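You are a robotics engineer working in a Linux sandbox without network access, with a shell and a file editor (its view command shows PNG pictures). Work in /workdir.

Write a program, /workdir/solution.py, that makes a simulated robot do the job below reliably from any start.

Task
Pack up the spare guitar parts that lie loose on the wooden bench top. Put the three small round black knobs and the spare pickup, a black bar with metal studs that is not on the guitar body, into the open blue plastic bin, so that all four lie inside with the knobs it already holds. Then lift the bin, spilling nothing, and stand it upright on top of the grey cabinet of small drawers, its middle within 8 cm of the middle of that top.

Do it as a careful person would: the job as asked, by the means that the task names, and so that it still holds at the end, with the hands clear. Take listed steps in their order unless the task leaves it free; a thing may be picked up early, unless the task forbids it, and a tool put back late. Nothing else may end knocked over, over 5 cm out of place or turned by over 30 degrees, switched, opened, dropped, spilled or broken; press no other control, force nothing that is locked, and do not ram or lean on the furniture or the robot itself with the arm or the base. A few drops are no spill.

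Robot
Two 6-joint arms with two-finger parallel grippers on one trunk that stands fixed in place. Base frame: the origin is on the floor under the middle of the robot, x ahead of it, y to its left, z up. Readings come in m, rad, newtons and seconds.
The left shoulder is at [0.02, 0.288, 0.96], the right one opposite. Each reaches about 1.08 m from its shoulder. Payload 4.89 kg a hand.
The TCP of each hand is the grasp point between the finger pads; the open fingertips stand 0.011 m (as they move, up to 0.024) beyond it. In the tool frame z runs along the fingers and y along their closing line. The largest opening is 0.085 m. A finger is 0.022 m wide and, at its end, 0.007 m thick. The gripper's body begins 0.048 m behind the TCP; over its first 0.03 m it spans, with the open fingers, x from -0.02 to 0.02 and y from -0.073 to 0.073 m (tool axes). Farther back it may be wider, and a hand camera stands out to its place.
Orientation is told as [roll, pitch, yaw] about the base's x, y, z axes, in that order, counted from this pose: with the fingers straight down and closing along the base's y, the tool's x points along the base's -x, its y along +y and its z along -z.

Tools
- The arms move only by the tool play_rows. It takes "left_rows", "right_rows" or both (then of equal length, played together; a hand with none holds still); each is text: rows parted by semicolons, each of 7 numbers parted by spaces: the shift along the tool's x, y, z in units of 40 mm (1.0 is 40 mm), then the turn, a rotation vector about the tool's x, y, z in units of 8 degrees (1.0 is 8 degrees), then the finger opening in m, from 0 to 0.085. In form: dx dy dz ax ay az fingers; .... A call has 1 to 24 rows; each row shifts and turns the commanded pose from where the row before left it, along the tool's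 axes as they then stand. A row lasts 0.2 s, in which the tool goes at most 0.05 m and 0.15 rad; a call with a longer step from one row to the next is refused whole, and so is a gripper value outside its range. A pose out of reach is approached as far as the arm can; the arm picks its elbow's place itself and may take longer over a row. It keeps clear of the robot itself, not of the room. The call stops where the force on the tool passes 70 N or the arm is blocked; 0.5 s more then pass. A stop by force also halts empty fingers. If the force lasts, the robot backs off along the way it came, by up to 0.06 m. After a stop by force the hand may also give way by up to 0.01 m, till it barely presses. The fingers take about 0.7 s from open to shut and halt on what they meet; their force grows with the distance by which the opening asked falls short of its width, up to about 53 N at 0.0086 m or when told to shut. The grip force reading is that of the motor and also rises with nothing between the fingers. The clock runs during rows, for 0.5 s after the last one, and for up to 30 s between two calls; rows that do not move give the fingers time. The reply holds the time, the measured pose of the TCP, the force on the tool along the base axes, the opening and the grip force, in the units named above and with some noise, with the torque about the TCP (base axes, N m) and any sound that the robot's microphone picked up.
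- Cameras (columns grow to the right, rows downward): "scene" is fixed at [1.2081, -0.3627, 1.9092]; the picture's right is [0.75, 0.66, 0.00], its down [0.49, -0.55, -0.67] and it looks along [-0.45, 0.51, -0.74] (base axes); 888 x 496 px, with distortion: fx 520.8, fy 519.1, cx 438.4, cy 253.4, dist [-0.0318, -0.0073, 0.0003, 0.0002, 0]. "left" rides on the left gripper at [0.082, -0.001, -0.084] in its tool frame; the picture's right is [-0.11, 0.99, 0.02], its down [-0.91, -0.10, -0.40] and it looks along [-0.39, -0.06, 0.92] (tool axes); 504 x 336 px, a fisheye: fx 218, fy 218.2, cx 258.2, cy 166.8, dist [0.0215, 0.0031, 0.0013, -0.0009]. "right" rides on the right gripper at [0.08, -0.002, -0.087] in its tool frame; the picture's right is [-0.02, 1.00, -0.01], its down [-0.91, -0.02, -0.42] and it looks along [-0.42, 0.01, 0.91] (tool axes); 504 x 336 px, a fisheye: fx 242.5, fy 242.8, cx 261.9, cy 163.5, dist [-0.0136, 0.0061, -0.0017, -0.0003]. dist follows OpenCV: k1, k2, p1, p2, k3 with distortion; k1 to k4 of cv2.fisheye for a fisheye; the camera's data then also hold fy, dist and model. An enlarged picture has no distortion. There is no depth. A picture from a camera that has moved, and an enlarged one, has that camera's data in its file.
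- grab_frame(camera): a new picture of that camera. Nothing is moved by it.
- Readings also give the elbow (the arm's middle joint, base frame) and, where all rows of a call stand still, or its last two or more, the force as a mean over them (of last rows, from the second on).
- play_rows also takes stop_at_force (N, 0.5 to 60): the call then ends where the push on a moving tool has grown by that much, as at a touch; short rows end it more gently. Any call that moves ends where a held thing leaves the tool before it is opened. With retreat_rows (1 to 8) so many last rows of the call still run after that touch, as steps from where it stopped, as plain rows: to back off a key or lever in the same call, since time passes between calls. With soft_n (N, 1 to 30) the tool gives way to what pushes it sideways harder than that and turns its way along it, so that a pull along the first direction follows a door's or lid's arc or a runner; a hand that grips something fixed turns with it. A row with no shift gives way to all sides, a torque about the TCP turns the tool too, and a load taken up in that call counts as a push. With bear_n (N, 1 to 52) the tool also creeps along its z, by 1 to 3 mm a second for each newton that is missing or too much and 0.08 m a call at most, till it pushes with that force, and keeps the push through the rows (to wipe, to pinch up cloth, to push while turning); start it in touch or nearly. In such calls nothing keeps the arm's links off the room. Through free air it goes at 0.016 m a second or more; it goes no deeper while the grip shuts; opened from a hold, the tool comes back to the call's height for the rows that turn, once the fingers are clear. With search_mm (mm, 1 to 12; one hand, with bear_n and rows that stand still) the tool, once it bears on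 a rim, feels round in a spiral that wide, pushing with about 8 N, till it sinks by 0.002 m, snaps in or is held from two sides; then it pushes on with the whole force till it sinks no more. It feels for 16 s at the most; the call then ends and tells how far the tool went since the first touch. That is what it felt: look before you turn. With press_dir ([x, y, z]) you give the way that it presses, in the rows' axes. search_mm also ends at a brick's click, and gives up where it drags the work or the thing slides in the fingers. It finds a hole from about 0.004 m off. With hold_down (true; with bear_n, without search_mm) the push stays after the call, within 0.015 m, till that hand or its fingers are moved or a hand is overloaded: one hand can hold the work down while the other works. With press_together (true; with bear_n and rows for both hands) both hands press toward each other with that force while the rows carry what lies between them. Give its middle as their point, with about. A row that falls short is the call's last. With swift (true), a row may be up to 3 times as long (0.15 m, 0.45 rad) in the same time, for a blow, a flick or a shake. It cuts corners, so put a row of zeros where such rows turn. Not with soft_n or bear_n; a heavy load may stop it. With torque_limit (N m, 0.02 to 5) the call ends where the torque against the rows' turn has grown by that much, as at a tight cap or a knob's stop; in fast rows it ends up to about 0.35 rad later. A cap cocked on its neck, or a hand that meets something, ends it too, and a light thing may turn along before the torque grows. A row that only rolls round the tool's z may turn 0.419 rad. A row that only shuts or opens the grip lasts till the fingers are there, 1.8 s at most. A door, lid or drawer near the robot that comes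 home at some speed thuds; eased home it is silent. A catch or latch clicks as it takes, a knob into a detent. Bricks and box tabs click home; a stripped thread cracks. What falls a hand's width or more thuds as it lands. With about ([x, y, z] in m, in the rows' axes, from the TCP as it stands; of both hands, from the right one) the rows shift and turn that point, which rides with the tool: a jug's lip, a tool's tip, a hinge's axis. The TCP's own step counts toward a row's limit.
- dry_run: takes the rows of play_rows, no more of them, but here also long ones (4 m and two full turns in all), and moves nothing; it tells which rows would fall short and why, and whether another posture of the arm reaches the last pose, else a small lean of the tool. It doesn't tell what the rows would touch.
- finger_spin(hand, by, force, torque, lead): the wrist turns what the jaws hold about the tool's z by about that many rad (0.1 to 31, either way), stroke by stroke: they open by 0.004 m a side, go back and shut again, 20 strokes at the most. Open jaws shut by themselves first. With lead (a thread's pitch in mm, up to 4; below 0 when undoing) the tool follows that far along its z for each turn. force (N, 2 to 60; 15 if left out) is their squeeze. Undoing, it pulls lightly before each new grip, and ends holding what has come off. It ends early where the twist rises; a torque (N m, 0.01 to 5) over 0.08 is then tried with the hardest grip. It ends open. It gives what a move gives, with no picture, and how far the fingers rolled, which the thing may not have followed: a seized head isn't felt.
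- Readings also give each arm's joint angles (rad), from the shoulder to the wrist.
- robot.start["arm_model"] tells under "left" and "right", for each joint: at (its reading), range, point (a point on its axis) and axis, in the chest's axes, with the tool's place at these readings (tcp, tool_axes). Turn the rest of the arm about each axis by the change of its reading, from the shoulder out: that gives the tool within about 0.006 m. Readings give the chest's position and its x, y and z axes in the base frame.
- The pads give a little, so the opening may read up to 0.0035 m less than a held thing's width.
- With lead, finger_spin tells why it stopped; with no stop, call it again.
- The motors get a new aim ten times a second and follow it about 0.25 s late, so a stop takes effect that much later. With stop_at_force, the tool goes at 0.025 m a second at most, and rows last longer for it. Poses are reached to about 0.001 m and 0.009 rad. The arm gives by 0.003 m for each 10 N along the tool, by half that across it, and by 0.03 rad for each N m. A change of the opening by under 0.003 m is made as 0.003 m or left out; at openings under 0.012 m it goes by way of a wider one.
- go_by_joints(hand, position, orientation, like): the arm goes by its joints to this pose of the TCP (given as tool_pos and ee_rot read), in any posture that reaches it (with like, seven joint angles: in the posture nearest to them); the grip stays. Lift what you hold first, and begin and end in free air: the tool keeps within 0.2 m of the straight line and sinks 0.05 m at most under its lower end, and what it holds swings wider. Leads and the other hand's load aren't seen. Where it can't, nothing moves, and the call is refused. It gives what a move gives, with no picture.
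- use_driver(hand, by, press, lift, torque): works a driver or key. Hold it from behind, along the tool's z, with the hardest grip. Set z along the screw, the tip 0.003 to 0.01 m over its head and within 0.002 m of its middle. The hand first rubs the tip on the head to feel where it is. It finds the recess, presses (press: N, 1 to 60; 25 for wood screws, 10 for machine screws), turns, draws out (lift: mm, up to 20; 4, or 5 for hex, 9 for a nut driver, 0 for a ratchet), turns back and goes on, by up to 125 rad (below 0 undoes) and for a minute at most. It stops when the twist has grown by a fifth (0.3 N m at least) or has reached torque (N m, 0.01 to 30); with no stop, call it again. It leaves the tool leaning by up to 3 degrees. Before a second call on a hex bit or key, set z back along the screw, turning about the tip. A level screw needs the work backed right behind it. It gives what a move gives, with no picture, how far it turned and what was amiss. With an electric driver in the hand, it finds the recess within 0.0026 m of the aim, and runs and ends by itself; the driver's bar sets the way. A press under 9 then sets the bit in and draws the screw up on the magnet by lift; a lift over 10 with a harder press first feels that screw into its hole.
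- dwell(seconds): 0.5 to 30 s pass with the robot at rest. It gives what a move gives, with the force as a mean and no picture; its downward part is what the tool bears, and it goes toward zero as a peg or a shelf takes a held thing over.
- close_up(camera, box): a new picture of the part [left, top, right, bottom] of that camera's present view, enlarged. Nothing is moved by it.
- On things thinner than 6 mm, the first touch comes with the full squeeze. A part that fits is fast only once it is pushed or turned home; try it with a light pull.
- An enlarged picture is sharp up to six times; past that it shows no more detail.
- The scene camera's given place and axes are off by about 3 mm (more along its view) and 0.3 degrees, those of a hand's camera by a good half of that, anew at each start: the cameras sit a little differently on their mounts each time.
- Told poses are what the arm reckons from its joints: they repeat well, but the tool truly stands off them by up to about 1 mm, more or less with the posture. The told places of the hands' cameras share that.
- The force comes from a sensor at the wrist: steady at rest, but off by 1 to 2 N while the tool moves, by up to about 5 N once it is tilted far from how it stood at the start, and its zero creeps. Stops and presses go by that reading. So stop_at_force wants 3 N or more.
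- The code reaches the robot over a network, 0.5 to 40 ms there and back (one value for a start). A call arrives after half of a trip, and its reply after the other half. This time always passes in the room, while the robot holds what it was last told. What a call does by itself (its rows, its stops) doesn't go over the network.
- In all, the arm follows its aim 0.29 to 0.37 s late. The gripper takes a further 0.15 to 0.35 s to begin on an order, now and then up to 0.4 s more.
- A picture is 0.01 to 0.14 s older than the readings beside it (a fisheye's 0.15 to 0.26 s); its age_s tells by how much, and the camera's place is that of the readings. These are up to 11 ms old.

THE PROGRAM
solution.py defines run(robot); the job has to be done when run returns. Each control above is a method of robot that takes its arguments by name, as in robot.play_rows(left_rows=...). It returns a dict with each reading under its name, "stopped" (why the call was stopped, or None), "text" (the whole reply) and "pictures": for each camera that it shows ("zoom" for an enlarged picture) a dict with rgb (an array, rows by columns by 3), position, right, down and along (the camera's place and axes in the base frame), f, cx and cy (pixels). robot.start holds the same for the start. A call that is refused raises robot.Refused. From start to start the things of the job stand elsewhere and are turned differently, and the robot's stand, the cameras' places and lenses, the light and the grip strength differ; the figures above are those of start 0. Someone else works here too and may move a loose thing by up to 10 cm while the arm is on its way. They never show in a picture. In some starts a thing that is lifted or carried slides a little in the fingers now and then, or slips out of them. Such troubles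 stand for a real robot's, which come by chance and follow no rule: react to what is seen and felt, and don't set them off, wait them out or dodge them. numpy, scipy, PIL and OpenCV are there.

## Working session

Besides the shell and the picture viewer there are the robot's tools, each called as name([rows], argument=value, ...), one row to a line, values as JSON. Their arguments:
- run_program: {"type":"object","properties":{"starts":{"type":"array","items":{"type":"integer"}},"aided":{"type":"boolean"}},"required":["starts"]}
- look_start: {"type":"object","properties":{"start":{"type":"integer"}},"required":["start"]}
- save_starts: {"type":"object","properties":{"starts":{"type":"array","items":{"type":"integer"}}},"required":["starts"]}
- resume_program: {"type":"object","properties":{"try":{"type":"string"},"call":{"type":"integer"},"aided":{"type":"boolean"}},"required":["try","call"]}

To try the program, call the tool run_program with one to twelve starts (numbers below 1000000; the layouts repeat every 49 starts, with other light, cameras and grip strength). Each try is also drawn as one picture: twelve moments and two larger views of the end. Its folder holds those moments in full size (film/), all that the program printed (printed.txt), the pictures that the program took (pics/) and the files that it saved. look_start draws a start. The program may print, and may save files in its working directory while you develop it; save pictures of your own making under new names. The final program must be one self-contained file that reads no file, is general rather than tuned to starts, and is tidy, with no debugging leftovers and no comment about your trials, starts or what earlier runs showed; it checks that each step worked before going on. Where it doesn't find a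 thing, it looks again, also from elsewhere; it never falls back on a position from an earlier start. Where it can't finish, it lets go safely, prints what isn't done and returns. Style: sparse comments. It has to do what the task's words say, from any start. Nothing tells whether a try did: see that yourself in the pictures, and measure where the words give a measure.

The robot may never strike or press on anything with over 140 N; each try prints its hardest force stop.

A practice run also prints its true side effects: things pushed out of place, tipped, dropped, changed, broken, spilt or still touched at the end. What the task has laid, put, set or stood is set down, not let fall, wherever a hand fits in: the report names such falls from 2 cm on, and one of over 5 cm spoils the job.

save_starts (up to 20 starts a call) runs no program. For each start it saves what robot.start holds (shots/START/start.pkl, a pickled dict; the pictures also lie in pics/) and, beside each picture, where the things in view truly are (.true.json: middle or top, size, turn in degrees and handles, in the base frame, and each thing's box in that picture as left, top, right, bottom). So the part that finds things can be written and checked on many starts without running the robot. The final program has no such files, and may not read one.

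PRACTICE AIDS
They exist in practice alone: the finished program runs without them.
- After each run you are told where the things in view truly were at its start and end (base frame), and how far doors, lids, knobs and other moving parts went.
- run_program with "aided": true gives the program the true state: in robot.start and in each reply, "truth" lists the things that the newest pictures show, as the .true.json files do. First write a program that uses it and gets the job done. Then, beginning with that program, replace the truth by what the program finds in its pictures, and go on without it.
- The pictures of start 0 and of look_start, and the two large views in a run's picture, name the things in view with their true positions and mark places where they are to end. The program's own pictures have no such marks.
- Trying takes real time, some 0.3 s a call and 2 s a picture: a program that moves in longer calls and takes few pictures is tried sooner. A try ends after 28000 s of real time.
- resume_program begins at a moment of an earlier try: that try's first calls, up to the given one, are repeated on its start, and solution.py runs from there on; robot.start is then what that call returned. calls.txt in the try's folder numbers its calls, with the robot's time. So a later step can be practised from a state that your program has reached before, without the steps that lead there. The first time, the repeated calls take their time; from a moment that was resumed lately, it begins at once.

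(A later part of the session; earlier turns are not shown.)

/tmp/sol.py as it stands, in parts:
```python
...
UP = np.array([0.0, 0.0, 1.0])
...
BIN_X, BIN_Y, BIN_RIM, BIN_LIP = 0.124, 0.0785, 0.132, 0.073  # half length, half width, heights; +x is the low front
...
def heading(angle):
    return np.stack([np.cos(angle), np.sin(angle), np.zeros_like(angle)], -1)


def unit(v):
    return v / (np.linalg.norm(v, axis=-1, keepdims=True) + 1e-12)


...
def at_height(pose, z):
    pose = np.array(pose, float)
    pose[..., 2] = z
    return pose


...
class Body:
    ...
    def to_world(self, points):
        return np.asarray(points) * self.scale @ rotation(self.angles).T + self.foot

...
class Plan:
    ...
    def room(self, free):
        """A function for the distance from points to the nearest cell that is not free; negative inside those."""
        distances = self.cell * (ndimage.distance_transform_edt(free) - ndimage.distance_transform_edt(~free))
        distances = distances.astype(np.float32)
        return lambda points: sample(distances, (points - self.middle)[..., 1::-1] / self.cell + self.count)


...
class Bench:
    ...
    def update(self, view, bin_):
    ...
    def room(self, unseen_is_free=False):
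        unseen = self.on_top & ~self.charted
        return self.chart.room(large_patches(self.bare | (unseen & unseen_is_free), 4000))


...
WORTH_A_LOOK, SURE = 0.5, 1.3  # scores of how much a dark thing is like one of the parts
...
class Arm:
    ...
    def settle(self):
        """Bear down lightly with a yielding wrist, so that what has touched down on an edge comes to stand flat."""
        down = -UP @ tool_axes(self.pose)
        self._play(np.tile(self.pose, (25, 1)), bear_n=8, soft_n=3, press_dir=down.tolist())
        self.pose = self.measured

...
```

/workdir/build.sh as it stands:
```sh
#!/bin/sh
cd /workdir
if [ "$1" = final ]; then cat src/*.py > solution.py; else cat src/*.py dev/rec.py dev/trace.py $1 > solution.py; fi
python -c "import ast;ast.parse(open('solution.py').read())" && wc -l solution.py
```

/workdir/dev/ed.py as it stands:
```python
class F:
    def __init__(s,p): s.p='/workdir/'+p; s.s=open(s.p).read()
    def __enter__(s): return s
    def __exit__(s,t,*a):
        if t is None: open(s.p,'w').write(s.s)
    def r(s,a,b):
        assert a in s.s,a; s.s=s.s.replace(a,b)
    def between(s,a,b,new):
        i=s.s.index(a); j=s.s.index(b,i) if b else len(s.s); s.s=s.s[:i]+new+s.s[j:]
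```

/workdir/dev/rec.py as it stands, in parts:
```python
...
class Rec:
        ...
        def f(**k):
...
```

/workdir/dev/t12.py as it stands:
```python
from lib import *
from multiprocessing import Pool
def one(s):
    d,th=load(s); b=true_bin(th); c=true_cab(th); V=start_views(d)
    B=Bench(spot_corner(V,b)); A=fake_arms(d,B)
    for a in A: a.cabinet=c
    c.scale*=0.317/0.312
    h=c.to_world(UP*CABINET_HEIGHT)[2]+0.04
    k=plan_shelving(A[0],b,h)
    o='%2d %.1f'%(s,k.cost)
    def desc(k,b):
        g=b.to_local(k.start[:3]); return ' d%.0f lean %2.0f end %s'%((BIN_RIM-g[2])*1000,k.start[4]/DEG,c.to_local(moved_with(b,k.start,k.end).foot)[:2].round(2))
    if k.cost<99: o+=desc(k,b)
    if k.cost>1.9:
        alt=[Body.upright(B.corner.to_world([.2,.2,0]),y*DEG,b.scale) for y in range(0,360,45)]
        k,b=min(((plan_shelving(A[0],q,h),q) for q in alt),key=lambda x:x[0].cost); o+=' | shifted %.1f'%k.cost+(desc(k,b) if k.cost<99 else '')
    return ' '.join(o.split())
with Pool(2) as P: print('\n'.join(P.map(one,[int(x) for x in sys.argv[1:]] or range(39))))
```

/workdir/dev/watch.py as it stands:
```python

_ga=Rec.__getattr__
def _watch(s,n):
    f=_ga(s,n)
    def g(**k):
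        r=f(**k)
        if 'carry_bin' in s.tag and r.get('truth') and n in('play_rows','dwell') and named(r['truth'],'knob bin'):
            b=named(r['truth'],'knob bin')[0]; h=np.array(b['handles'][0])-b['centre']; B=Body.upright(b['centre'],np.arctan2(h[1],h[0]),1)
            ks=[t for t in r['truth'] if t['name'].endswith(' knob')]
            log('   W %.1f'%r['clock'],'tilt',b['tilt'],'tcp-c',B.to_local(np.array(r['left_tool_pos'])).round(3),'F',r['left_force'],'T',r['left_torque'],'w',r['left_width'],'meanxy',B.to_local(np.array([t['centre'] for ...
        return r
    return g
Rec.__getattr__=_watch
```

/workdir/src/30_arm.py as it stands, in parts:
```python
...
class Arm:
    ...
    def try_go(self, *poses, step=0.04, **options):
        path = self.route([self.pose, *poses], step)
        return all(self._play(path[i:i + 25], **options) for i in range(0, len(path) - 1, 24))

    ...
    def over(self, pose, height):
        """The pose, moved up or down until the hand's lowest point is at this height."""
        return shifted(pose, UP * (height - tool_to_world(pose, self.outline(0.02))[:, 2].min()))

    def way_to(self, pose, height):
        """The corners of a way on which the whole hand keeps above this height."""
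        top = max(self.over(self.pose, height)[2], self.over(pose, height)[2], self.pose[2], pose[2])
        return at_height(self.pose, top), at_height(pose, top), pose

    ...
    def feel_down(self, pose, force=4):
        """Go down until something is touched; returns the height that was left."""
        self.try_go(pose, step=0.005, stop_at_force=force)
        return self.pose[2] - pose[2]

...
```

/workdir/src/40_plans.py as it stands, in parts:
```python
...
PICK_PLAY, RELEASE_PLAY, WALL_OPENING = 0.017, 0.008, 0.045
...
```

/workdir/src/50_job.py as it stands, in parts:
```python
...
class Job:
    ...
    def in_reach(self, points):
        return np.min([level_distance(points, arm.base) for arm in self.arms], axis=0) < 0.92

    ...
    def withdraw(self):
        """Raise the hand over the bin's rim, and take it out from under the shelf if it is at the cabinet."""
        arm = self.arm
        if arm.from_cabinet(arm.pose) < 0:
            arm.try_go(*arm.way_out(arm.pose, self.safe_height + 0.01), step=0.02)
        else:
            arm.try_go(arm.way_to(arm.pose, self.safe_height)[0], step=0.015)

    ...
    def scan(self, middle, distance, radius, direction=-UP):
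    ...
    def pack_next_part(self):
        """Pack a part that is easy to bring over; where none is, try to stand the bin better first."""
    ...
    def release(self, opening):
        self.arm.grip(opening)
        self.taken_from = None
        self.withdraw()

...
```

```bash
cd /workdir/dev; cat > /tmp/e.py <<'EOF'
import sys; sys.path.insert(0,'/workdir/dev')
from ed import F
with F('src/40_plans.py') as f:
    f.r("35 * np.clip(spots[:, 0] / bin_.scale - row, 0, 0.05)","80 * np.clip(spots[:, 0] / bin_.scale - row, 0, 0.025)")
with F('src/50_job.py') as f:
    f.r('''        if self.surveys > 1:
            sides = self.bin.to_world(heading(np.arange(4) * np.pi / 2) * [BIN_X + 0.05, BIN_Y + 0.05, 0])
            for spot in sides[self.in_reach(sides)]:
                self.scan(spot, 0.38, 0.2, 0.15 * unit(self.bin.foot - spot) - UP)
''','''        if self.surveys > 1:
            self.scan_round_bin()

    def scan_round_bin(self):
        sides = self.bin.to_world(heading(np.arange(4) * np.pi / 2) * [BIN_X + 0.05, BIN_Y + 0.05, 0])
        for spot in sides[self.in_reach(sides)]:
            self.scan(spot, 0.38, 0.2, 0.15 * unit(self.bin.foot - spot) - UP)

    def check_for_spill(self):
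        """Take on again any part that has come to lie beside the bin since it fell."""
        self.leads, self.dismissed = [], []
        self.scan_round_bin()
        spilled = {lead.kind for lead in self.leads
                   if lead.score > SURE and self.room_before_fall(lead.body.foot) > 0.006}
        self.to_pack.update(spilled)
        if not spilled:
            self.room_before_fall = None
''')
    f.r("        self.room_before_loss = None\n","        self.room_before_loss = self.room_before_fall = None  # the bare bench before a part, or the bin, fell\n")
    f.r('''            self.pack_next_part()
        else:''','''            self.pack_next_part()
        elif self.room_before_fall:
            self.check_for_spill()
        else:''')
    f.r('''                    arm.settle()
            self.release(opening)
''','''                    arm.settle()
            if opening == WALL_OPENING and arm.width <= 0.001:
                self.room_before_fall = self.room_before_fall or self.bench.room()
            self.release(opening)
''')
EOF
python /tmp/e.py; cd ..; ./build.sh dev/watch.py; cd dev; python t12.py 6 7 9 12 17 21 25 33 36 31 0 24 | paste - -; sed -n '/def let_go/,/def next_step/p' ../src/50_job.py
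```

```text
1749 solution.py
6 3.0 d8 lean 60 end [-0.02 -0.03] | shifted 3.4 d8 lean 60 end [-0.02 -0.03]	7 1.4 d18 lean 50 end [ 0. -0.03]
9 2.1 d14 lean 55 end [ 0. -0.02] | shifted 2.2 d18 lean 50 end [-0. -0.03]	12 1.9 d14 lean 55 end [-0.04 -0.03]
17 1.8 d14 lean 55 end [-0.04 -0.03]	21 1.6 d18 lean 50 end [-0.02 -0.03]
25 2.8 d18 lean 50 end [-0.04 -0.03] | shifted 2.0 d14 lean 55 end [-0.04 -0.03]	33 2.1 d14 lean 55 end [-0.04 -0.03] | shifted 1.9 d14 lean 55 end [-0.04 -0.03]
36 2.1 d14 lean 55 end [-0.04 -0.03] | shifted 2.1 d14 lean 55 end [-0.04 -0.03]	31 1.4 d14 lean 55 end [ 0. -0.03]
0 0.6 d20 lean 50 end [-0. 0.]	24 0.7 d21 lean 50 end [-0. 0.]
    def let_go(self):
        """Put back whatever is held and take the hand away."""
        arm = self.arm
        if self.taken_from:
            pose, opening = self.taken_from
            if arm.width > 0.001 and np.linalg.norm(arm.pose[:3] - pose[:3]) > 0.01:
                self.withdraw()
                arm.try_go(*arm.way_to(arm.over(pose, self.safe_height), self.safe_height), step=0.025)
                arm.feel_down(at_height(arm.pose, pose[2]))
                if opening == WALL_OPENING and arm.width > 0.001:
                    arm.settle()
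            if opening == WALL_OPENING and arm.width <= 0.001:
                self.room_before_fall = self.room_before_fall or self.bench.room()
            self.release(opening)
        elif self.bin:
            self.withdraw()

    def next_step(self):
```

```bash
cd /workdir/dev; cat > /tmp/e.py <<'EOF'
import sys; sys.path.insert(0,'/workdir/dev')
from ed import F
with F('src/30_arm.py') as f:
    f.r('''    def outline(self, opening):''','''    @property
    def shut_on_nothing(self):
        return self.width <= 0.001

    def outline(self, opening):''')
with F('src/50_job.py') as f:
    f.between('''            if arm.width > 0.001 and np.linalg''','''            self.release(opening)''','''            had_bin = opening == WALL_OPENING
            if not arm.shut_on_nothing and np.linalg.norm(arm.pose[:3] - pose[:3]) > 0.01:
                self.withdraw()
                arm.try_go(*arm.way_to(arm.over(pose, self.safe_height), self.safe_height), step=0.025)
                arm.feel_down(at_height(arm.pose, pose[2]))
                if had_bin and not arm.shut_on_nothing:
                    arm.settle()
            if had_bin and arm.shut_on_nothing:
                self.room_before_fall = self.room_before_fall or self.bench.room()
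''')
EOF
python /tmp/e.py; cd ..; ./build.sh
```

```text
1741 solution.py
```

run_program(starts=[35,86,51,56,58,66,74,79])

```text
start 35: the program ran to its end; ended at 436 s after 214 calls; force stops 0; side effects: none; picture: runs/029_start35/film.png
truly, at the start (base frame, m): control knob middle [0.27, 0.222, 0.901], turned 121.0 degrees; knob bin middle [0.767, -0.217, 0.958], turned 85.0 degrees; control knob middle [0.515, 0.158, 0.901], turned -56.0 degrees; control knob middle [0.536, -0.033, 0.901], turned -166.0 degrees; spare pickup middle [0.331, 0.028, 0.902], turned 138.0 degrees; parts cabinet top top [0.966, 0.662, 1.206], turned -42.0 degrees
truly, at the end (base frame, m): control knob middle [0.911, 0.71, 1.219], turned 76.0 degrees; knob bin middle [0.965, 0.662, 1.272], turned 78.0 degrees; control knob middle [0.883, 0.728, 1.219], turned 180.0 degrees; control knob middle [0.873, 0.68, 1.219], turned 130.0 degrees; spare pickup middle [0.899, 0.663, 1.22], turned -135.0 degrees; parts cabinet top top [0.966, 0.662, 1.206], turned -42.0 degrees; dome knob middle [0.945, 0.665, 1.221], turned 47.0 degrees; sanding block middle [1.077, 0.581, 1.535], turned -43.0 degrees; potentiometer middle [0.817, 0.736, 1.15], turned -42.0 degrees; skirted knob middle [0.955, 0.705, 1.218], turned 94.0 degrees
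truly, parts that move: E tuning key turns from 0 (shut) to 360 (open) degrees: -0 at the start, -0 to -0 on the way, -0 at the end; A tuning key turns from 0 (shut) to 360 (open) degrees: -0 at the start, -0 to -0 on the way, -0 at the end; D tuning key turns from 0 (shut) to 360 (open) degrees: -0 at the start, -0 to -0 on the way, -0 at the end; G tuning key turns from 0 (shut) to 360 (open) degrees: -0 at the start, -0 to -0 on the way, -0 at the end; winder crank turns from 0 (shut) to 360 (open) degrees: 0 at the start, 0 to 0 on the way, 0 at the end; winder bobbin turns from 0 (shut) to 360 (open) degrees: 0 at the start, 0 to 0 on the way, 0 at the end; top left parts cabinet drawer slides from 0 (shut) to 131 (open) mm: 0 at the start, 0 to 0 on the way, 0 at the end; top second parts cabinet drawer slides from 0 (shut) to 131 (open) mm: 0 at the start, 0 to 0 on the way, 0 at the end
The bin is packed and stands on the cabinet.

start 86: the program ran to its end; ended at 423 s after 216 calls; force stops 0; side effects: none; picture: runs/029_start86/film.png
truly, at the start (base frame, m): control knob middle [0.473, 0.129, 0.804], turned -107.0 degrees; knob bin middle [0.732, -0.264, 0.856], turned 113.0 degrees; control knob middle [0.43, -0.03, 0.804], turned -44.0 degrees; control knob middle [0.505, 0.01, 0.804], turned -35.0 degrees; spare pickup middle [0.575, 0.028, 0.805], turned -69.0 degrees; parts cabinet top top [0.945, 0.57, 1.08], turned -44.0 degrees
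truly, at the end (base frame, m): knob bin middle [0.948, 0.57, 1.139], turned 165.0 degrees; potentiometer middle [0.813, 0.641, 1.028], turned -44.0 degrees; sanding block middle [1.042, 0.493, 1.379], turned -45.0 degrees; top left parts cabinet drawer middle [0.843, 0.662, 1.031], slid to 0.0 (shut 0.0, open 0.118); cap middle [0.4, 0.689, 1.027], turned 12.0 degrees; tone capacitor middle [0.878, 0.575, 1.018], turned -44.0 degrees
truly, parts that move: E tuning key turns from 0 (shut) to 360 (open) degrees: -0 at the start, -0 to -0 on the way, -0 at the end; A tuning key turns from 0 (shut) to 360 (open) degrees: -0 at the start, -0 to -0 on the way, -0 at the end; D tuning key turns from 0 (shut) to 360 (open) degrees: -0 at the start, -0 to -0 on the way, -0 at the end; G tuning key turns from 0 (shut) to 360 (open) degrees: -0 at the start, -0 to -0 on the way, -0 at the end; winder crank turns from 0 (shut) to 360 (open) degrees: 0 at the start, 0 to 0 on the way, 0 at the end; winder bobbin turns from 0 (shut) to 360 (open) degrees: 0 at the start, 0 to 0 on the way, 0 at the end; top left parts cabinet drawer slides from 0 (shut) to 118 (open) mm: 0 at the start, 0 to 0 on the way, 0 at the end; top second parts cabinet drawer slides from 0 (shut) to 118 (open) mm: 0 at the start, 0 to 0 on the way, 0 at the end
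Setback: the knob was not gripped.
The bin is packed and stands on the cabinet.

start 51: the program ran to its end; ended at 465 s after 213 calls; force stops 0; side effects: none; picture: runs/029_start51/film.png
truly, at the start (base frame, m): control knob middle [0.457, 0.412, 0.891], turned -162.0 degrees; knob bin middle [0.845, -0.208, 0.948], turned 42.0 degrees; control knob middle [0.406, 0.161, 0.891], turned 75.0 degrees; control knob middle [0.443, 0.121, 0.891], turned 104.0 degrees; spare pickup middle [0.538, 0.158, 0.892], turned 7.0 degrees; parts cabinet top top [1.016, 0.654, 1.195], turned -44.0 degrees
truly, at the end (base frame, m): knob bin middle [1.002, 0.67, 1.26], turned 81.0 degrees; sanding block middle [1.124, 0.57, 1.522], turned -45.0 degrees; potentiometer middle [0.871, 0.732, 1.138], turned -44.0 degrees
truly, parts that move: E tuning key turns from 0 (shut) to 360 (open) degrees: -0 at the start, -0 to -0 on the way, -0 at the end; A tuning key turns from 0 (shut) to 360 (open) degrees: -0 at the start, -0 to -0 on the way, -0 at the end; D tuning key turns from 0 (shut) to 360 (open) degrees: -0 at the start, -0 to -0 on the way, -0 at the end; G tuning key turns from 0 (shut) to 360 (open) degrees: -0 at the start, -0 to -0 on the way, -0 at the end; winder crank turns from 0 (shut) to 360 (open) degrees: 0 at the start, 0 to 0 on the way, 0 at the end; winder bobbin turns from 0 (shut) to 360 (open) degrees: 0 at the start, 0 to 0 on the way, 0 at the end; top left parts cabinet drawer slides from 0 (shut) to 130 (open) mm: 0 at the start, 0 to 0 on the way, 0 at the end; top second parts cabinet drawer slides from 0 (shut) to 130 (open) mm: 0 at the start, 0 to 0 on the way, 0 at the end
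The bin is packed and stands on the cabinet.

start 56: the program ran to its end; ended at 1265 s after 531 calls; force stops 0; side effects: spare pickup was dropped, not set down; spare pickup was let fall 6 cm into its place; picture: runs/029_start56/film.png
truly, at the start (base frame, m): control knob middle [0.327, 0.054, 0.895], turned -140.0 degrees; knob bin middle [0.605, -0.175, 0.952], turned -64.0 degrees; control knob middle [0.256, 0.194, 0.895], turned 117.0 degrees; control knob middle [0.407, -0.066, 0.895], turned 169.0 degrees; spare pickup middle [0.546, 0.055, 0.896], turned 40.0 degrees; parts cabinet top top [0.989, 0.622, 1.201], turned -47.0 degrees
truly, at the end (base frame, m): knob bin middle [0.605, -0.175, 0.952], turned -64.0 degrees; control knob middle [0.69, -0.16, 0.899], turned -49.0 degrees; spare pickup middle [0.565, 0.041, 0.896], turned 47.0 degrees; parts cabinet top top [0.989, 0.622, 1.201], turned -47.0 degrees; bass neck middle [0.725, 0.041, 0.908], turned -47.0 degrees; barrel knob middle [0.599, -0.137, 0.897], turned -142.0 degrees; skirted knob middle [0.561, -0.153, 0.898], turned 77.0 degrees; dome knob middle [0.622, -0.164, 0.9], turned -95.0 degrees; dome knob middle [0.521, -0.169, 0.9], turned -64.0 degrees; barrel knob middle [0.582, -0.188, 0.897], turned 124.0 degrees; E tuning key middle [0.579, 0.29, 0.899], turned to -0.0 degrees (shut 0.0, open 360.0); skirted knob middle [0.639, -0.203, 0.898], turned -48.0 degrees; skirted knob middle [0.535, -0.213, 0.898], turned -17.0 degrees; dome knob middle [0.589, -0.224, 0.9], turned 171.0 degrees; A tuning key middle [0.546, 0.324, 0.899], turned to -0.0 degrees (shut 0.0, open 360.0); barrel knob middle [0.544, -0.245, 0.897], turned 30.0 degrees
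truly, parts that move: E tuning key turns from 0 (shut) to 360 (open) degrees: -0 at the start, -0 to -0 on the way, -0 at the end; A tuning key turns from 0 (shut) to 360 (open) degrees: -0 at the start, -0 to -0 on the way, -0 at the end; D tuning key turns from 0 (shut) to 360 (open) degrees: -0 at the start, -0 to -0 on the way, -0 at the end; G tuning key turns from 0 (shut) to 360 (open) degrees: -0 at the start, -0 to -0 on the way, -0 at the end; winder crank turns from 0 (shut) to 360 (open) degrees: 0 at the start, 0 to 0 on the way, 0 at the end; winder bobbin turns from 0 (shut) to 360 (open) degrees: 0 at the start, 0 to 0 on the way, 0 at the end; top left parts cabinet drawer slides from 0 (shut) to 131 (open) mm: 0 at the start, 0 to 0 on the way, 0 at the end; top second parts cabinet drawer slides from 0 (shut) to 131 (open) mm: 0 at the start, 0 to 0 on the way, 0 at the end
Setback: what the right hand held has slipped out.
Setback: the pickup has not arrived in the bin.
Setback: the fingers met something on the way down to the pickup.
Setback: the pickup was not gripped.
Setback: the pickup was not gripped.
Setback: the fingers met something on the way down to the pickup.
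Setback: the pickup was not gripped.
Setback: the fingers met something on the way down to the pickup.
Setback: the pickup was not gripped.
Setback: the fingers met something on the way down to the pickup.
Setback: the fingers met something on the way down to the pickup.
Setback: the fingers met something on the way down to the pickup.
Setback: the fingers met something on the way down to the pickup.
Not done: 1 pickup(s) not in the bin; the bin does not stand in the middle of the cabinet's top.

start 58: the program ran to its end; ended at 364 s after 191 calls; force stops 0; side effects: none; picture: runs/029_start58/film.png
truly, at the start (base frame, m): control knob middle [0.383, 0.077, 0.911], turned 100.0 degrees; knob bin middle [0.634, -0.154, 0.969], turned 132.0 degrees; control knob middle [0.215, 0.25, 0.911], turned -40.0 degrees; control knob middle [0.442, 0.185, 0.911], turned -135.0 degrees; spare pickup middle [0.485, 0.087, 0.912], turned 85.0 degrees; parts cabinet top top [1.01, 0.62, 1.22], turned -50.0 degrees
truly, at the end (base frame, m): control knob middle [1.078, 0.685, 1.233], turned -85.0 degrees; knob bin middle [0.996, 0.638, 1.286], turned -73.0 degrees; control knob middle [1.102, 0.65, 1.233], turned -112.0 degrees; control knob middle [1.094, 0.614, 1.233], turned -3.0 degrees; spare pickup middle [1.042, 0.673, 1.234], turned -72.0 degrees; parts cabinet top top [1.01, 0.62, 1.22], turned -50.0 degrees; barrel knob middle [0.923, 0.578, 1.231], turned 20.0 degrees; skirted knob middle [0.918, 0.611, 1.232], turned -26.0 degrees; dome knob middle [0.971, 0.592, 1.235], turned 162.0 degrees; sanding block middle [1.11, 0.524, 1.552], turned -51.0 degrees; barrel knob middle [0.97, 0.629, 1.231], turned 115.0 degrees; skirted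 knob middle [0.956, 0.667, 1.232], turned 68.0 degrees; skirted knob middle [1.025, 0.605, 1.232], turned -57.0 degrees
truly, parts that move: E tuning key turns from 0 (shut) to 360 (open) degrees: -0 at the start, -0 to -0 on the way, -0 at the end; A tuning key turns from 0 (shut) to 360 (open) degrees: -0 at the start, -0 to -0 on the way, -0 at the end; D tuning key turns from 0 (shut) to 360 (open) degrees: -0 at the start, -0 to -0 on the way, -0 at the end; G tuning key turns from 0 (shut) to 360 (open) degrees: -0 at the start, -0 to -0 on the way, -0 at the end; winder crank turns from 0 (shut) to 360 (open) degrees: 0 at the start, 0 to 0 on the way, 0 at the end; winder bobbin turns from 0 (shut) to 360 (open) degrees: 0 at the start, 0 to 0 on the way, 0 at the end; top third parts cabinet drawer slides from 0 (shut) to 132 (open) mm: 0 at the start, 0 to 0 on the way, 0 at the end; top left parts cabinet drawer slides from 0 (shut) to 132 (open) mm: 0 at the start, 0 to 0 on the way, 0 at the end
Setback: what the left hand held has slipped out.
The bin is packed and stands on the cabinet.

start 66: the program ran to its end; ended at 359 s after 198 calls; force stops 0; side effects: none; picture: runs/029_start66/film.png
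truly, at the start (base frame, m): control knob middle [0.293, 0.449, 0.919], turned -34.0 degrees; knob bin middle [0.852, 0.51, 0.978], turned -110.0 degrees; control knob middle [0.307, 0.568, 0.919], turned 28.0 degrees; control knob middle [0.498, 0.622, 0.919], turned -25.0 degrees; spare pickup middle [0.603, 0.543, 0.921], turned 119.0 degrees; parts cabinet top top [0.482, 1.318, 1.232], turned 4.0 degrees
truly, at the end (base frame, m): control knob middle [0.471, 1.387, 1.245], turned -84.0 degrees; knob bin middle [0.44, 1.293, 1.299], turned -42.0 degrees; control knob middle [0.523, 1.346, 1.245], turned 152.0 degrees; control knob middle [0.498, 1.368, 1.245], turned 168.0 degrees; spare pickup middle [0.484, 1.322, 1.246], turned -26.0 degrees; parts cabinet top top [0.482, 1.318, 1.232], turned 4.0 degrees; dome knob middle [0.445, 1.241, 1.246], turned -168.0 degrees; barrel knob middle [0.423, 1.272, 1.243], turned 146.0 degrees; skirted knob middle [0.391, 1.298, 1.244], turned 99.0 degrees; skirted knob middle [0.483, 1.28, 1.244], turned -26.0 degrees; dome knob middle [0.453, 1.311, 1.246], turned -73.0 degrees; barrel knob middle [0.42, 1.327, 1.243], turned -120.0 degrees; sanding block middle [0.62, 1.342, 1.568], turned 3.0 degrees; potentiometer middle [0.323, 1.261, 1.174], turned 4.0 degrees; top left parts cabinet drawer middle [0.327, 1.303, 1.176], slid to 0.0 (shut 0.0, open 0.134)
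truly, parts that move: E tuning key turns from 0 (shut) to 360 (open) degrees: -0 at the start, -0 to -0 on the way, -0 at the end; A tuning key turns from 0 (shut) to 360 (open) degrees: -0 at the start, -0 to -0 on the way, -0 at the end; D tuning key turns from 0 (shut) to 360 (open) degrees: -0 at the start, -0 to -0 on the way, -0 at the end; G tuning key turns from 0 (shut) to 360 (open) degrees: -0 at the start, -0 to -0 on the way, -0 at the end; winder crank turns from 0 (shut) to 360 (open) degrees: 0 at the start, 0 to 0 on the way, 0 at the end; winder bobbin turns from 0 (shut) to 360 (open) degrees: 0 at the start, 0 to 0 on the way, 0 at the end; top left parts cabinet drawer slides from 0 (shut) to 134 (open) mm: 0 at the start, 0 to 0 on the way, 0 at the end; top second parts cabinet drawer slides from 0 (shut) to 134 (open) mm: 0 at the start, 0 to 0 on the way, 0 at the end
Setback: the knob was not gripped.
The bin is packed and stands on the cabinet.

start 74: the program ran to its end; ended at 416 s after 215 calls; force stops 0; side effects: none; picture: runs/029_start74/film.png
truly, at the start (base frame, m): control knob middle [0.502, -0.004, 0.932], turned -35.0 degrees; knob bin middle [0.637, -0.196, 0.991], turned 121.0 degrees; control knob middle [0.399, 0.143, 0.932], turned -30.0 degrees; control knob middle [0.473, 0.136, 0.932], turned -173.0 degrees; spare pickup middle [0.44, 0.038, 0.933], turned 26.0 degrees; parts cabinet top top [1.023, 0.617, 1.247], turned -48.0 degrees
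truly, at the end (base frame, m): knob bin middle [0.975, 0.63, 1.315], turned 123.0 degrees; sanding block middle [1.128, 0.523, 1.589], turned -49.0 degrees; potentiometer middle [0.877, 0.707, 1.187], turned -48.0 degrees
truly, parts that move: E tuning key turns from 0 (shut) to 360 (open) degrees: -0 at the start, -0 to -0 on the way, -0 at the end; A tuning key turns from 0 (shut) to 360 (open) degrees: -0 at the start, -0 to -0 on the way, -0 at the end; D tuning key turns from 0 (shut) to 360 (open) degrees: -0 at the start, -0 to -0 on the way, -0 at the end; G tuning key turns from 0 (shut) to 360 (open) degrees: -0 at the start, -0 to -0 on the way, -0 at the end; winder crank turns from 0 (shut) to 360 (open) degrees: 0 at the start, 0 to 0 on the way, 0 at the end; winder bobbin turns from 0 (shut) to 360 (open) degrees: 0 at the start, 0 to 0 on the way, 0 at the end; top left parts cabinet drawer slides from 0 (shut) to 135 (open) mm: 0 at the start, 0 to 0 on the way, 0 at the end; top second parts cabinet drawer slides from 0 (shut) to 135 (open) mm: 0 at the start, 0 to 0 on the way, 0 at the end
Setback: the knob was not gripped.
The bin is packed and stands on the cabinet.

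start 79: the program ran to its end; ended at 380 s after 189 calls; force stops 0; side effects: none; picture: runs/029_start79/film.png
truly, at the start (base frame, m): control knob middle [0.3, 0.102, 0.808], turned -106.0 degrees; knob bin middle [0.697, -0.24, 0.858], turned -35.0 degrees; control knob middle [0.391, 0.154, 0.808], turned 170.0 degrees; control knob middle [0.454, -0.124, 0.808], turned -60.0 degrees; spare pickup middle [0.44, 0.024, 0.808], turned -176.0 degrees; parts cabinet top top [1.019, 0.49, 1.08], turned -50.0 degrees
truly, at the end (base frame, m): knob bin middle [1.02, 0.487, 1.138], turned 74.0 degrees; sanding block middle [1.106, 0.404, 1.373], turned -51.0 degrees; potentiometer middle [0.897, 0.574, 1.03], turned -50.0 degrees; top left parts cabinet drawer middle [0.929, 0.591, 1.031], slid to 0.0 (shut 0.0, open 0.116)
truly, parts that move: E tuning key turns from 0 (shut) to 360 (open) degrees: -0 at the start, -0 to -0 on the way, -0 at the end; A tuning key turns from 0 (shut) to 360 (open) degrees: -0 at the start, -0 to -0 on the way, -0 at the end; D tuning key turns from 0 (shut) to 360 (open) degrees: -0 at the start, -0 to -0 on the way, -0 at the end; G tuning key turns from 0 (shut) to 360 (open) degrees: -0 at the start, -0 to -0 on the way, -0 at the end; winder crank turns from 0 (shut) to 360 (open) degrees: 0 at the start, 0 to 0 on the way, 0 at the end; winder bobbin turns from 0 (shut) to 360 (open) degrees: 0 at the start, 0 to 0 on the way, 0 at the end; top left parts cabinet drawer slides from 0 (shut) to 116 (open) mm: 0 at the start, 0 to 0 on the way, 0 at the end; top second parts cabinet drawer slides from 0 (shut) to 116 (open) mm: 0 at the start, 0 to 0 on the way, 0 at the end
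The bin is packed and stands on the cabinet.
```

```bash
cd /workdir && ls && ls runs | tail -20 && cat runs/029_start56/log.txt | cut -c1-200 | head -120
```

```text
build.sh
dev
mont.py
pics
runs
shots
solution.py
src
start0
summ.py
view
why.sh
026_start30
027_start0
027_start2
027_start33
027_start34
027_start35
027_start36
027_start37
027_start38
027_start55
027_start7
028_start37
029_start35
029_start51
029_start56
029_start58
029_start66
029_start74
029_start79
029_start86
   [18] play_rows stopped in row 23 (left hand): the force on the tool changed by as much as was asked; the commanded  {}
   18 p5 /find_bench/feel_bench/feel_down (left [0.3933 0.172  0.8421][0. 0. 0.]) -> 0.06833 
   21 p5 /find_bench/feel_bench (.) -> 0.88668 
        bin B([ 0.6062 -0.1765  0.8867] y-154.4 s0.987) d 0.0067 overlap 0.92 share 0.98 
   32 p7 /find_bench/measure_bin (. (0 1 3 6)) -> 0 
   32 p7 /find_bench (.) -> None 
   45 p9 /find_cabinet/fit_cabinet  -> (B([0.9869 0.6208 0.8867] y-47.2 s0.987) 0.94831) 
   47 p12 /find_cabinet/fit_cabinet  -> (B([0.989  0.6211 0.8867] y-46.7 s1.000) 0.9763) 
   47 p12 /find_cabinet (.) -> None 
   53 p14 /pack_next_part/survey/scan (. [0.536 0.348 0.887] 0.44 0.27) -> (k[0.258 0.196 0]1.23) 
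   58 p16 /pack_next_part/survey/scan (. [0.331 0.158 0.887] 0.44 0.27) -> (k[0.255 0.194 0]2.34 k[0.404 -0.063 0]2.21 p[0.544 0.058 40]1.79 k[0.325 0.056 0]1.60) 
   64 p18 /pack_next_part/survey/scan (. [0.727 0.143 0.887] 0.44 0.27) -> (p[0.544 0.061 40]1.42) 
   69 p20 /pack_next_part/survey/scan (. [ 0.522 -0.047  0.887] 0.44 0.27) -> (k[0.328 0.052 0]2.35 p[0.543 0.060 40]2.26 k[0.407 -0.066 0]1.47) 
   82 p22 /pack_next_part/survey/scan (. [ 0.713 -0.252  0.887] 0.44 0.27) -> () 
   87 p24 /pack_next_part/survey/scan (. [ 0.903 -0.457  0.887] 0.44 0.27) -> () 
   87 p24 /pack_next_part/survey (.) -> None cpu 7.7
   93 p26 /pack_next_part/scan (. [0.328 0.052 0.887] 0.32 0.13 [-0. -0. -1.]) -> (k[0.326 0.055 0]2.35 k[0.403 -0.062 0]1.85) 
   93 p26 /pack_next_part/transfer_for  -> (0.50177 right k[0.326 0.055 0]2.35 [0.3287 0.058  0.9165][ 50. -12.   0.]) 
  110 p28 /pack_next_part/pick/feel_down (right [0.3297 0.0565 0.9165][ 50. -12.   0.]) -> -0.00032369 
  113 p28 /pack_next_part/pick/grip (right 0) -> 0.0195 
  115 p28 /pack_next_part/pick  -> None 
        bin B([ 0.6034 -0.1729  0.8867] y-154.6 s0.987) d 0.0051 overlap 0.71 share 0.54 
  130 p30 /pack_next_part/put_in_bin/feel_down (right [ 0.6734 -0.1303  0.9229][-124.  -18.    0.]) -> 0.00021708 
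  131 p30 /pack_next_part/put_in_bin/grip (right 0.029214) -> 0.0289 
  134 p30 /pack_next_part/put_in_bin (. knob .) -> None 
  134 p30 /pack_next_part (.) -> None cpu 10.4
        bin B([ 0.6043 -0.1754  0.8867] y-154.4 s0.987) d 0.0024 overlap 0.92 share 0.97 
  137 p32 /count_part/measure_bin (.) -> 0.000507 
  137 p32 /count_part (.) -> None 
  149 p34 /pack_next_part/scan (. [0.255 0.194 0.887] 0.32 0.13 [-0. -0. -1.]) -> (k[0.254 0.195 0]2.35) 
  149 p34 /pack_next_part/transfer_for  -> (0.6423 left k[0.254 0.195 0]2.35 [0.2577 0.1934 0.9165][-20. -12.   0.]) 
  162 p36 /pack_next_part/pick/feel_down (left [0.2571 0.1929 0.9165][-20. -12.   0.]) -> -0.00039869 
  164 p36 /pack_next_part/pick/grip (left 0) -> 0.0195 
  166 p36 /pack_next_part/pick  -> None 
        bin B([ 0.6055 -0.1699  0.8867] y-155.3 s0.987) d 0.0079 overlap 0.66 share 0.46 
  182 p38 /pack_next_part/put_in_bin/feel_down (left [ 0.6856 -0.1603  0.9221][176. -24.   6.]) -> -0.00016763 
  184 p38 /pack_next_part/put_in_bin/grip (left 0.029214) -> 0.0289 
  186 p38 /pack_next_part/put_in_bin (. knob .) -> None 
  186 p38 /pack_next_part (.) -> None cpu 2.8
        bin B([ 0.6062 -0.1766  0.8867] y-154.4 s0.987) d 0.0024 overlap 0.91 share 0.98 
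  203 p40 /count_part/measure_bin (.) -> 0.000497 
  203 p40 /count_part (.) -> None 
  207 p42 /pack_next_part/scan (. [ 0.404 -0.063  0.887] 0.32 0.13 [-0. -0. -1.]) -> (k[0.408 -0.066 0]2.30) 
  207 p42 /pack_next_part/transfer_for  -> (1.1253 right k[0.408 -0.066 0]2.30 [ 0.4109 -0.0637  0.9165][ 30. -12.   0.]) cpu 3.1
  222 p44 /pack_next_part/pick/feel_down (right [ 0.4104 -0.0645  0.9165][ 30. -12.   0.]) -> -7.3695e-05 
  224 p44 /pack_next_part/pick/grip (right 0) -> 0.0192 
  226 p44 /pack_next_part/pick  -> None 
        bin B([ 0.6007 -0.1713  0.8867] y-157.0 s0.987) d 0.0141 overlap 0.70 share 0.32 
  240 p46 /pack_next_part/put_in_bin/feel_down (right [ 0.6632 -0.1137  0.9262][-109.  -30.    0.]) -> 0.0004234 
  242 p46 /pack_next_part/put_in_bin/grip (right 0.029214) -> 0.0296 
  245 p46 /pack_next_part/put_in_bin (. knob .) -> None 
  245 p46 /pack_next_part (.) -> None cpu 5.2
        bin B([ 0.6037 -0.1759  0.8867] y-154.4 s0.987) d 0.0027 overlap 0.91 share 0.98 
  248 p48 /count_part/measure_bin (.) -> 0.000497 
  248 p48 /count_part (.) -> None 
  252 p50 /pack_next_part/scan (. [0.543 0.06  0.887] 0.32 0.13 [-0. -0. -1.]) -> (p[0.541 0.059 40]2.14) 
  252 p50 /pack_next_part/transfer_for  -> (2.7946 right p[0.541 0.059 40]2.14 [0.5443 0.0614 0.9176][ 40. -12.   0.]) cpu 2.4
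  269 p52 /pack_next_part/pick/feel_down (right [0.5468 0.0623 0.9176][ 40. -12.   0.]) -> 0.00016124 
  271 p52 /pack_next_part/pick/grip (right 0) -> 0.0187 
   [273] play_rows stopped in row 6 (right hand): the held thing left the tool; the commanded pose is now the measured  {}
  273 p52 /pack_next_part/pick !! what the right hand held has slipped out
  273 p52 /pack_next_part !! what the right hand held has slipped out
  275 p52 /let_go/grip (right 0.036734) -> 0.0369 
  276 p52 /let_go (.) -> None 
        bin B([ 0.6059 -0.1767  0.8867] y-154.4 s0.987) d 0.0024 overlap 0.91 share 0.98 
  280 p54 /count_part/measure_bin (.) -> 0 
  280 p54 /count_part !! the pickup has not arrived in the bin
  281 p54 /let_go (.) -> None 
        bin B([ 0.606  -0.1766  0.8867] y-154.4 s0.987) d 0.0002 overlap 0.91 share 0.98 
  283 p56 /measure_bin (.) -> 0 
  288 p58 /pack_next_part/survey/scan (. [ 0.776 -0.453  0.887] 0.44 0.27) -> () 
  292 p60 /pack_next_part/survey/scan (. [ 0.585 -0.248  0.887] 0.44 0.27) -> (p[0.591 0.000 48]1.00) 
  296 p62 /pack_next_part/survey/scan (. [ 0.79  -0.057  0.887] 0.44 0.27) -> (p[0.590 0.006 52]1.46) 
  301 p64 /pack_next_part/survey/scan (. [ 0.395 -0.043  0.887] 0.44 0.27) -> (p[0.590 0.007 46]2.22) 
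  305 p66 /pack_next_part/survey/scan (. [0.6   0.148 0.887] 0.44 0.27) -> (p[0.587 0.005 46]2.50) 
  318 p68 /pack_next_part/survey/scan (. [0.204 0.162 0.887] 0.44 0.27) -> () 
  322 p70 /pack_next_part/survey/scan (. [0.409 0.353 0.887] 0.44 0.27) -> () 
  332 p72 /pack_next_part/survey/scan_round_bin/scan (. [ 0.451 -0.251  0.887] 0.38 0.2 [ 0.135  0.065 -1.   ]) -> () 
  336 p74 /pack_next_part/survey/scan_round_bin/scan (. [ 0.661 -0.291  0.887] 0.38 0.2 [-0.065  0.135 -1.   ]) -> () 
  341 p76 /pack_next_part/survey/scan_round_bin/scan (. [ 0.761 -0.102  0.887] 0.38 0.2 [-0.135 -0.065 -1.   ]) -> (p[0.597 0.003 60]1.04) 
  345 p78 /pack_next_part/survey/scan_round_bin/scan (. [ 0.551 -0.062  0.887] 0.38 0.2 [ 0.065 -0.135 -1.   ]) -> (p[0.591 0.007 46]2.63) 
  345 p78 /pack_next_part/survey/scan_round_bin (.) -> None cpu 3.2
  345 p78 /pack_next_part/survey (.) -> None cpu 10.4
  348 p80 /pack_next_part/scan (. [0.591 0.007 0.887] 0.32 0.13 [-0. -0. -1.]) -> (p[0.591 0.007 46]2.63) 
  348 p80 /pack_next_part/transfer_for  -> (3.2943 right p[0.591 0.007 46]2.63 [0.596  0.0128 0.9176][ 46. -12.   0.]) cpu 2.8
   [365] play_rows stopped in row 8 (right hand): the force on the tool changed by as much as was asked; the commanded  {}
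  365 p82 /pack_next_part/pick/feel_down (right [0.5974 0.0123 0.9176][ 46. -12.   0.]) -> 0.010945 
  365 p82 /pack_next_part/pick !! the fingers met something on the way down to the pickup
  365 p82 /pack_next_part !! the fingers met something on the way down to the pickup
  368 p82 /let_go (.) -> None 
        bin B([ 0.6063 -0.1765  0.8867] y-154.4 s0.987) d 0.0003 overlap 0.91 share 0.98 
  371 p84 /measure_bin (.) -> 0 
  375 p86 /pack_next_part/scan (. [0.591 0.007 0.887] 0.32 0.13 [-0. -0. -1.]) -> (p[0.597 0.002 50]2.64) 
  375 p86 /pack_next_part/transfer_for  -> (4.4482 left p[0.597 0.002 50]2.64 [0.6    0.0048 0.9164][-130.    0.    0.]) cpu 2.7
  404 p88 /pack_next_part/pick/feel_down (left [0.5995 0.0071 0.9164][-130.    0.    0.]) -> -0.00017759 
  405 p88 /pack_next_part/pick/grip (left 0) -> 0.0312 
  405 p88 /pack_next_part/pick !! the pickup was not gripped
  405 p88 /pack_next_part !! the pickup was not gripped
  407 p88 /let_go/grip (left 0.036734) -> 0.0372 
  409 p88 /let_go (.) -> None 
        bin B([ 0.6063 -0.1762  0.8867] y-154.5 s0.987) d 0.0004 overlap 0.91 share 0.98 
  424 p90 /measure_bin (.) -> 0 
  428 p92 /pack_next_part/scan (. [0.597 0.002 0.887] 0.32 0.13 [-0. -0. -1.]) -> (p[0.601 -0.001 49]2.64) 
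  428 p92 /pack_next_part/transfer_for  -> (6.2896 right p[0.601 -0.001 49]2.64 [0.6064 0.005  0.9176][ 49. -12.   0.]) cpu 2.7
   [452] play_rows stopped in row 7 (left hand): the force on the tool changed by as much as was asked; the commanded p {}
  452 p92 /pack_next_part/drag_clear/feel_down (left [0.5977 0.0026 0.9211][-45.   0.   0.]) -> 0.0081407 
  459 p92 /pack_next_part/drag_clear (. p[0.601 -0.001 49]2.64) -> True 
  459 p92 /pack_next_part (.) -> None cpu 4.0
  462 p94 /pack_next_part/scan (. [ 0.601 -0.001  0.887] 0.32 0.13 [-0. -0. -1.]) -> (p[0.562 0.039 50]2.06) 
  466 p96 /pack_next_part/scan (. [ 0.601 -0.001  0.887] 0.32 0.13 [ 0.007 -0.25  -1.   ]) -> (p[0.562 0.037 50]1.94) 
  469 p98 /pack_next_part/scan (. [0.562 0.039 0.887] 0.32 0.13 [-0. -0. -1.]) -> (p[0.563 0.037 50]2.21) 
  469 p98 /pack_next_part/transfer_for  -> (3.0359 left p[0.563 0.037 50]2.21 [0.5606 0.034  0.9176][-130.  -12.    0.]) cpu 2.5
  486 p100 /pack_next_part/pick/feel_down (left [0.5624 0.0358 0.9176][-130.  -12.    0.]) -> -0.00021376 
  487 p100 /pack_next_part/pick/grip (left 0) -> 0.0268 
  487 p100 /pack_next_part/pick !! the pickup was not gripped
  487 p100 /pack_next_part !! the pickup was not gripped
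  489 p100 /let_go/grip (left 0.036734) -> 0.0369 
  492 p100 /let_go (.) -> None 
        bin B([ 0.6063 -0.1764  0.8867] y-154.4 s0.987) d 0.0003 overlap 0.91 share 0.98 
  507 p102 /measure_bin (.) -> 0 
```

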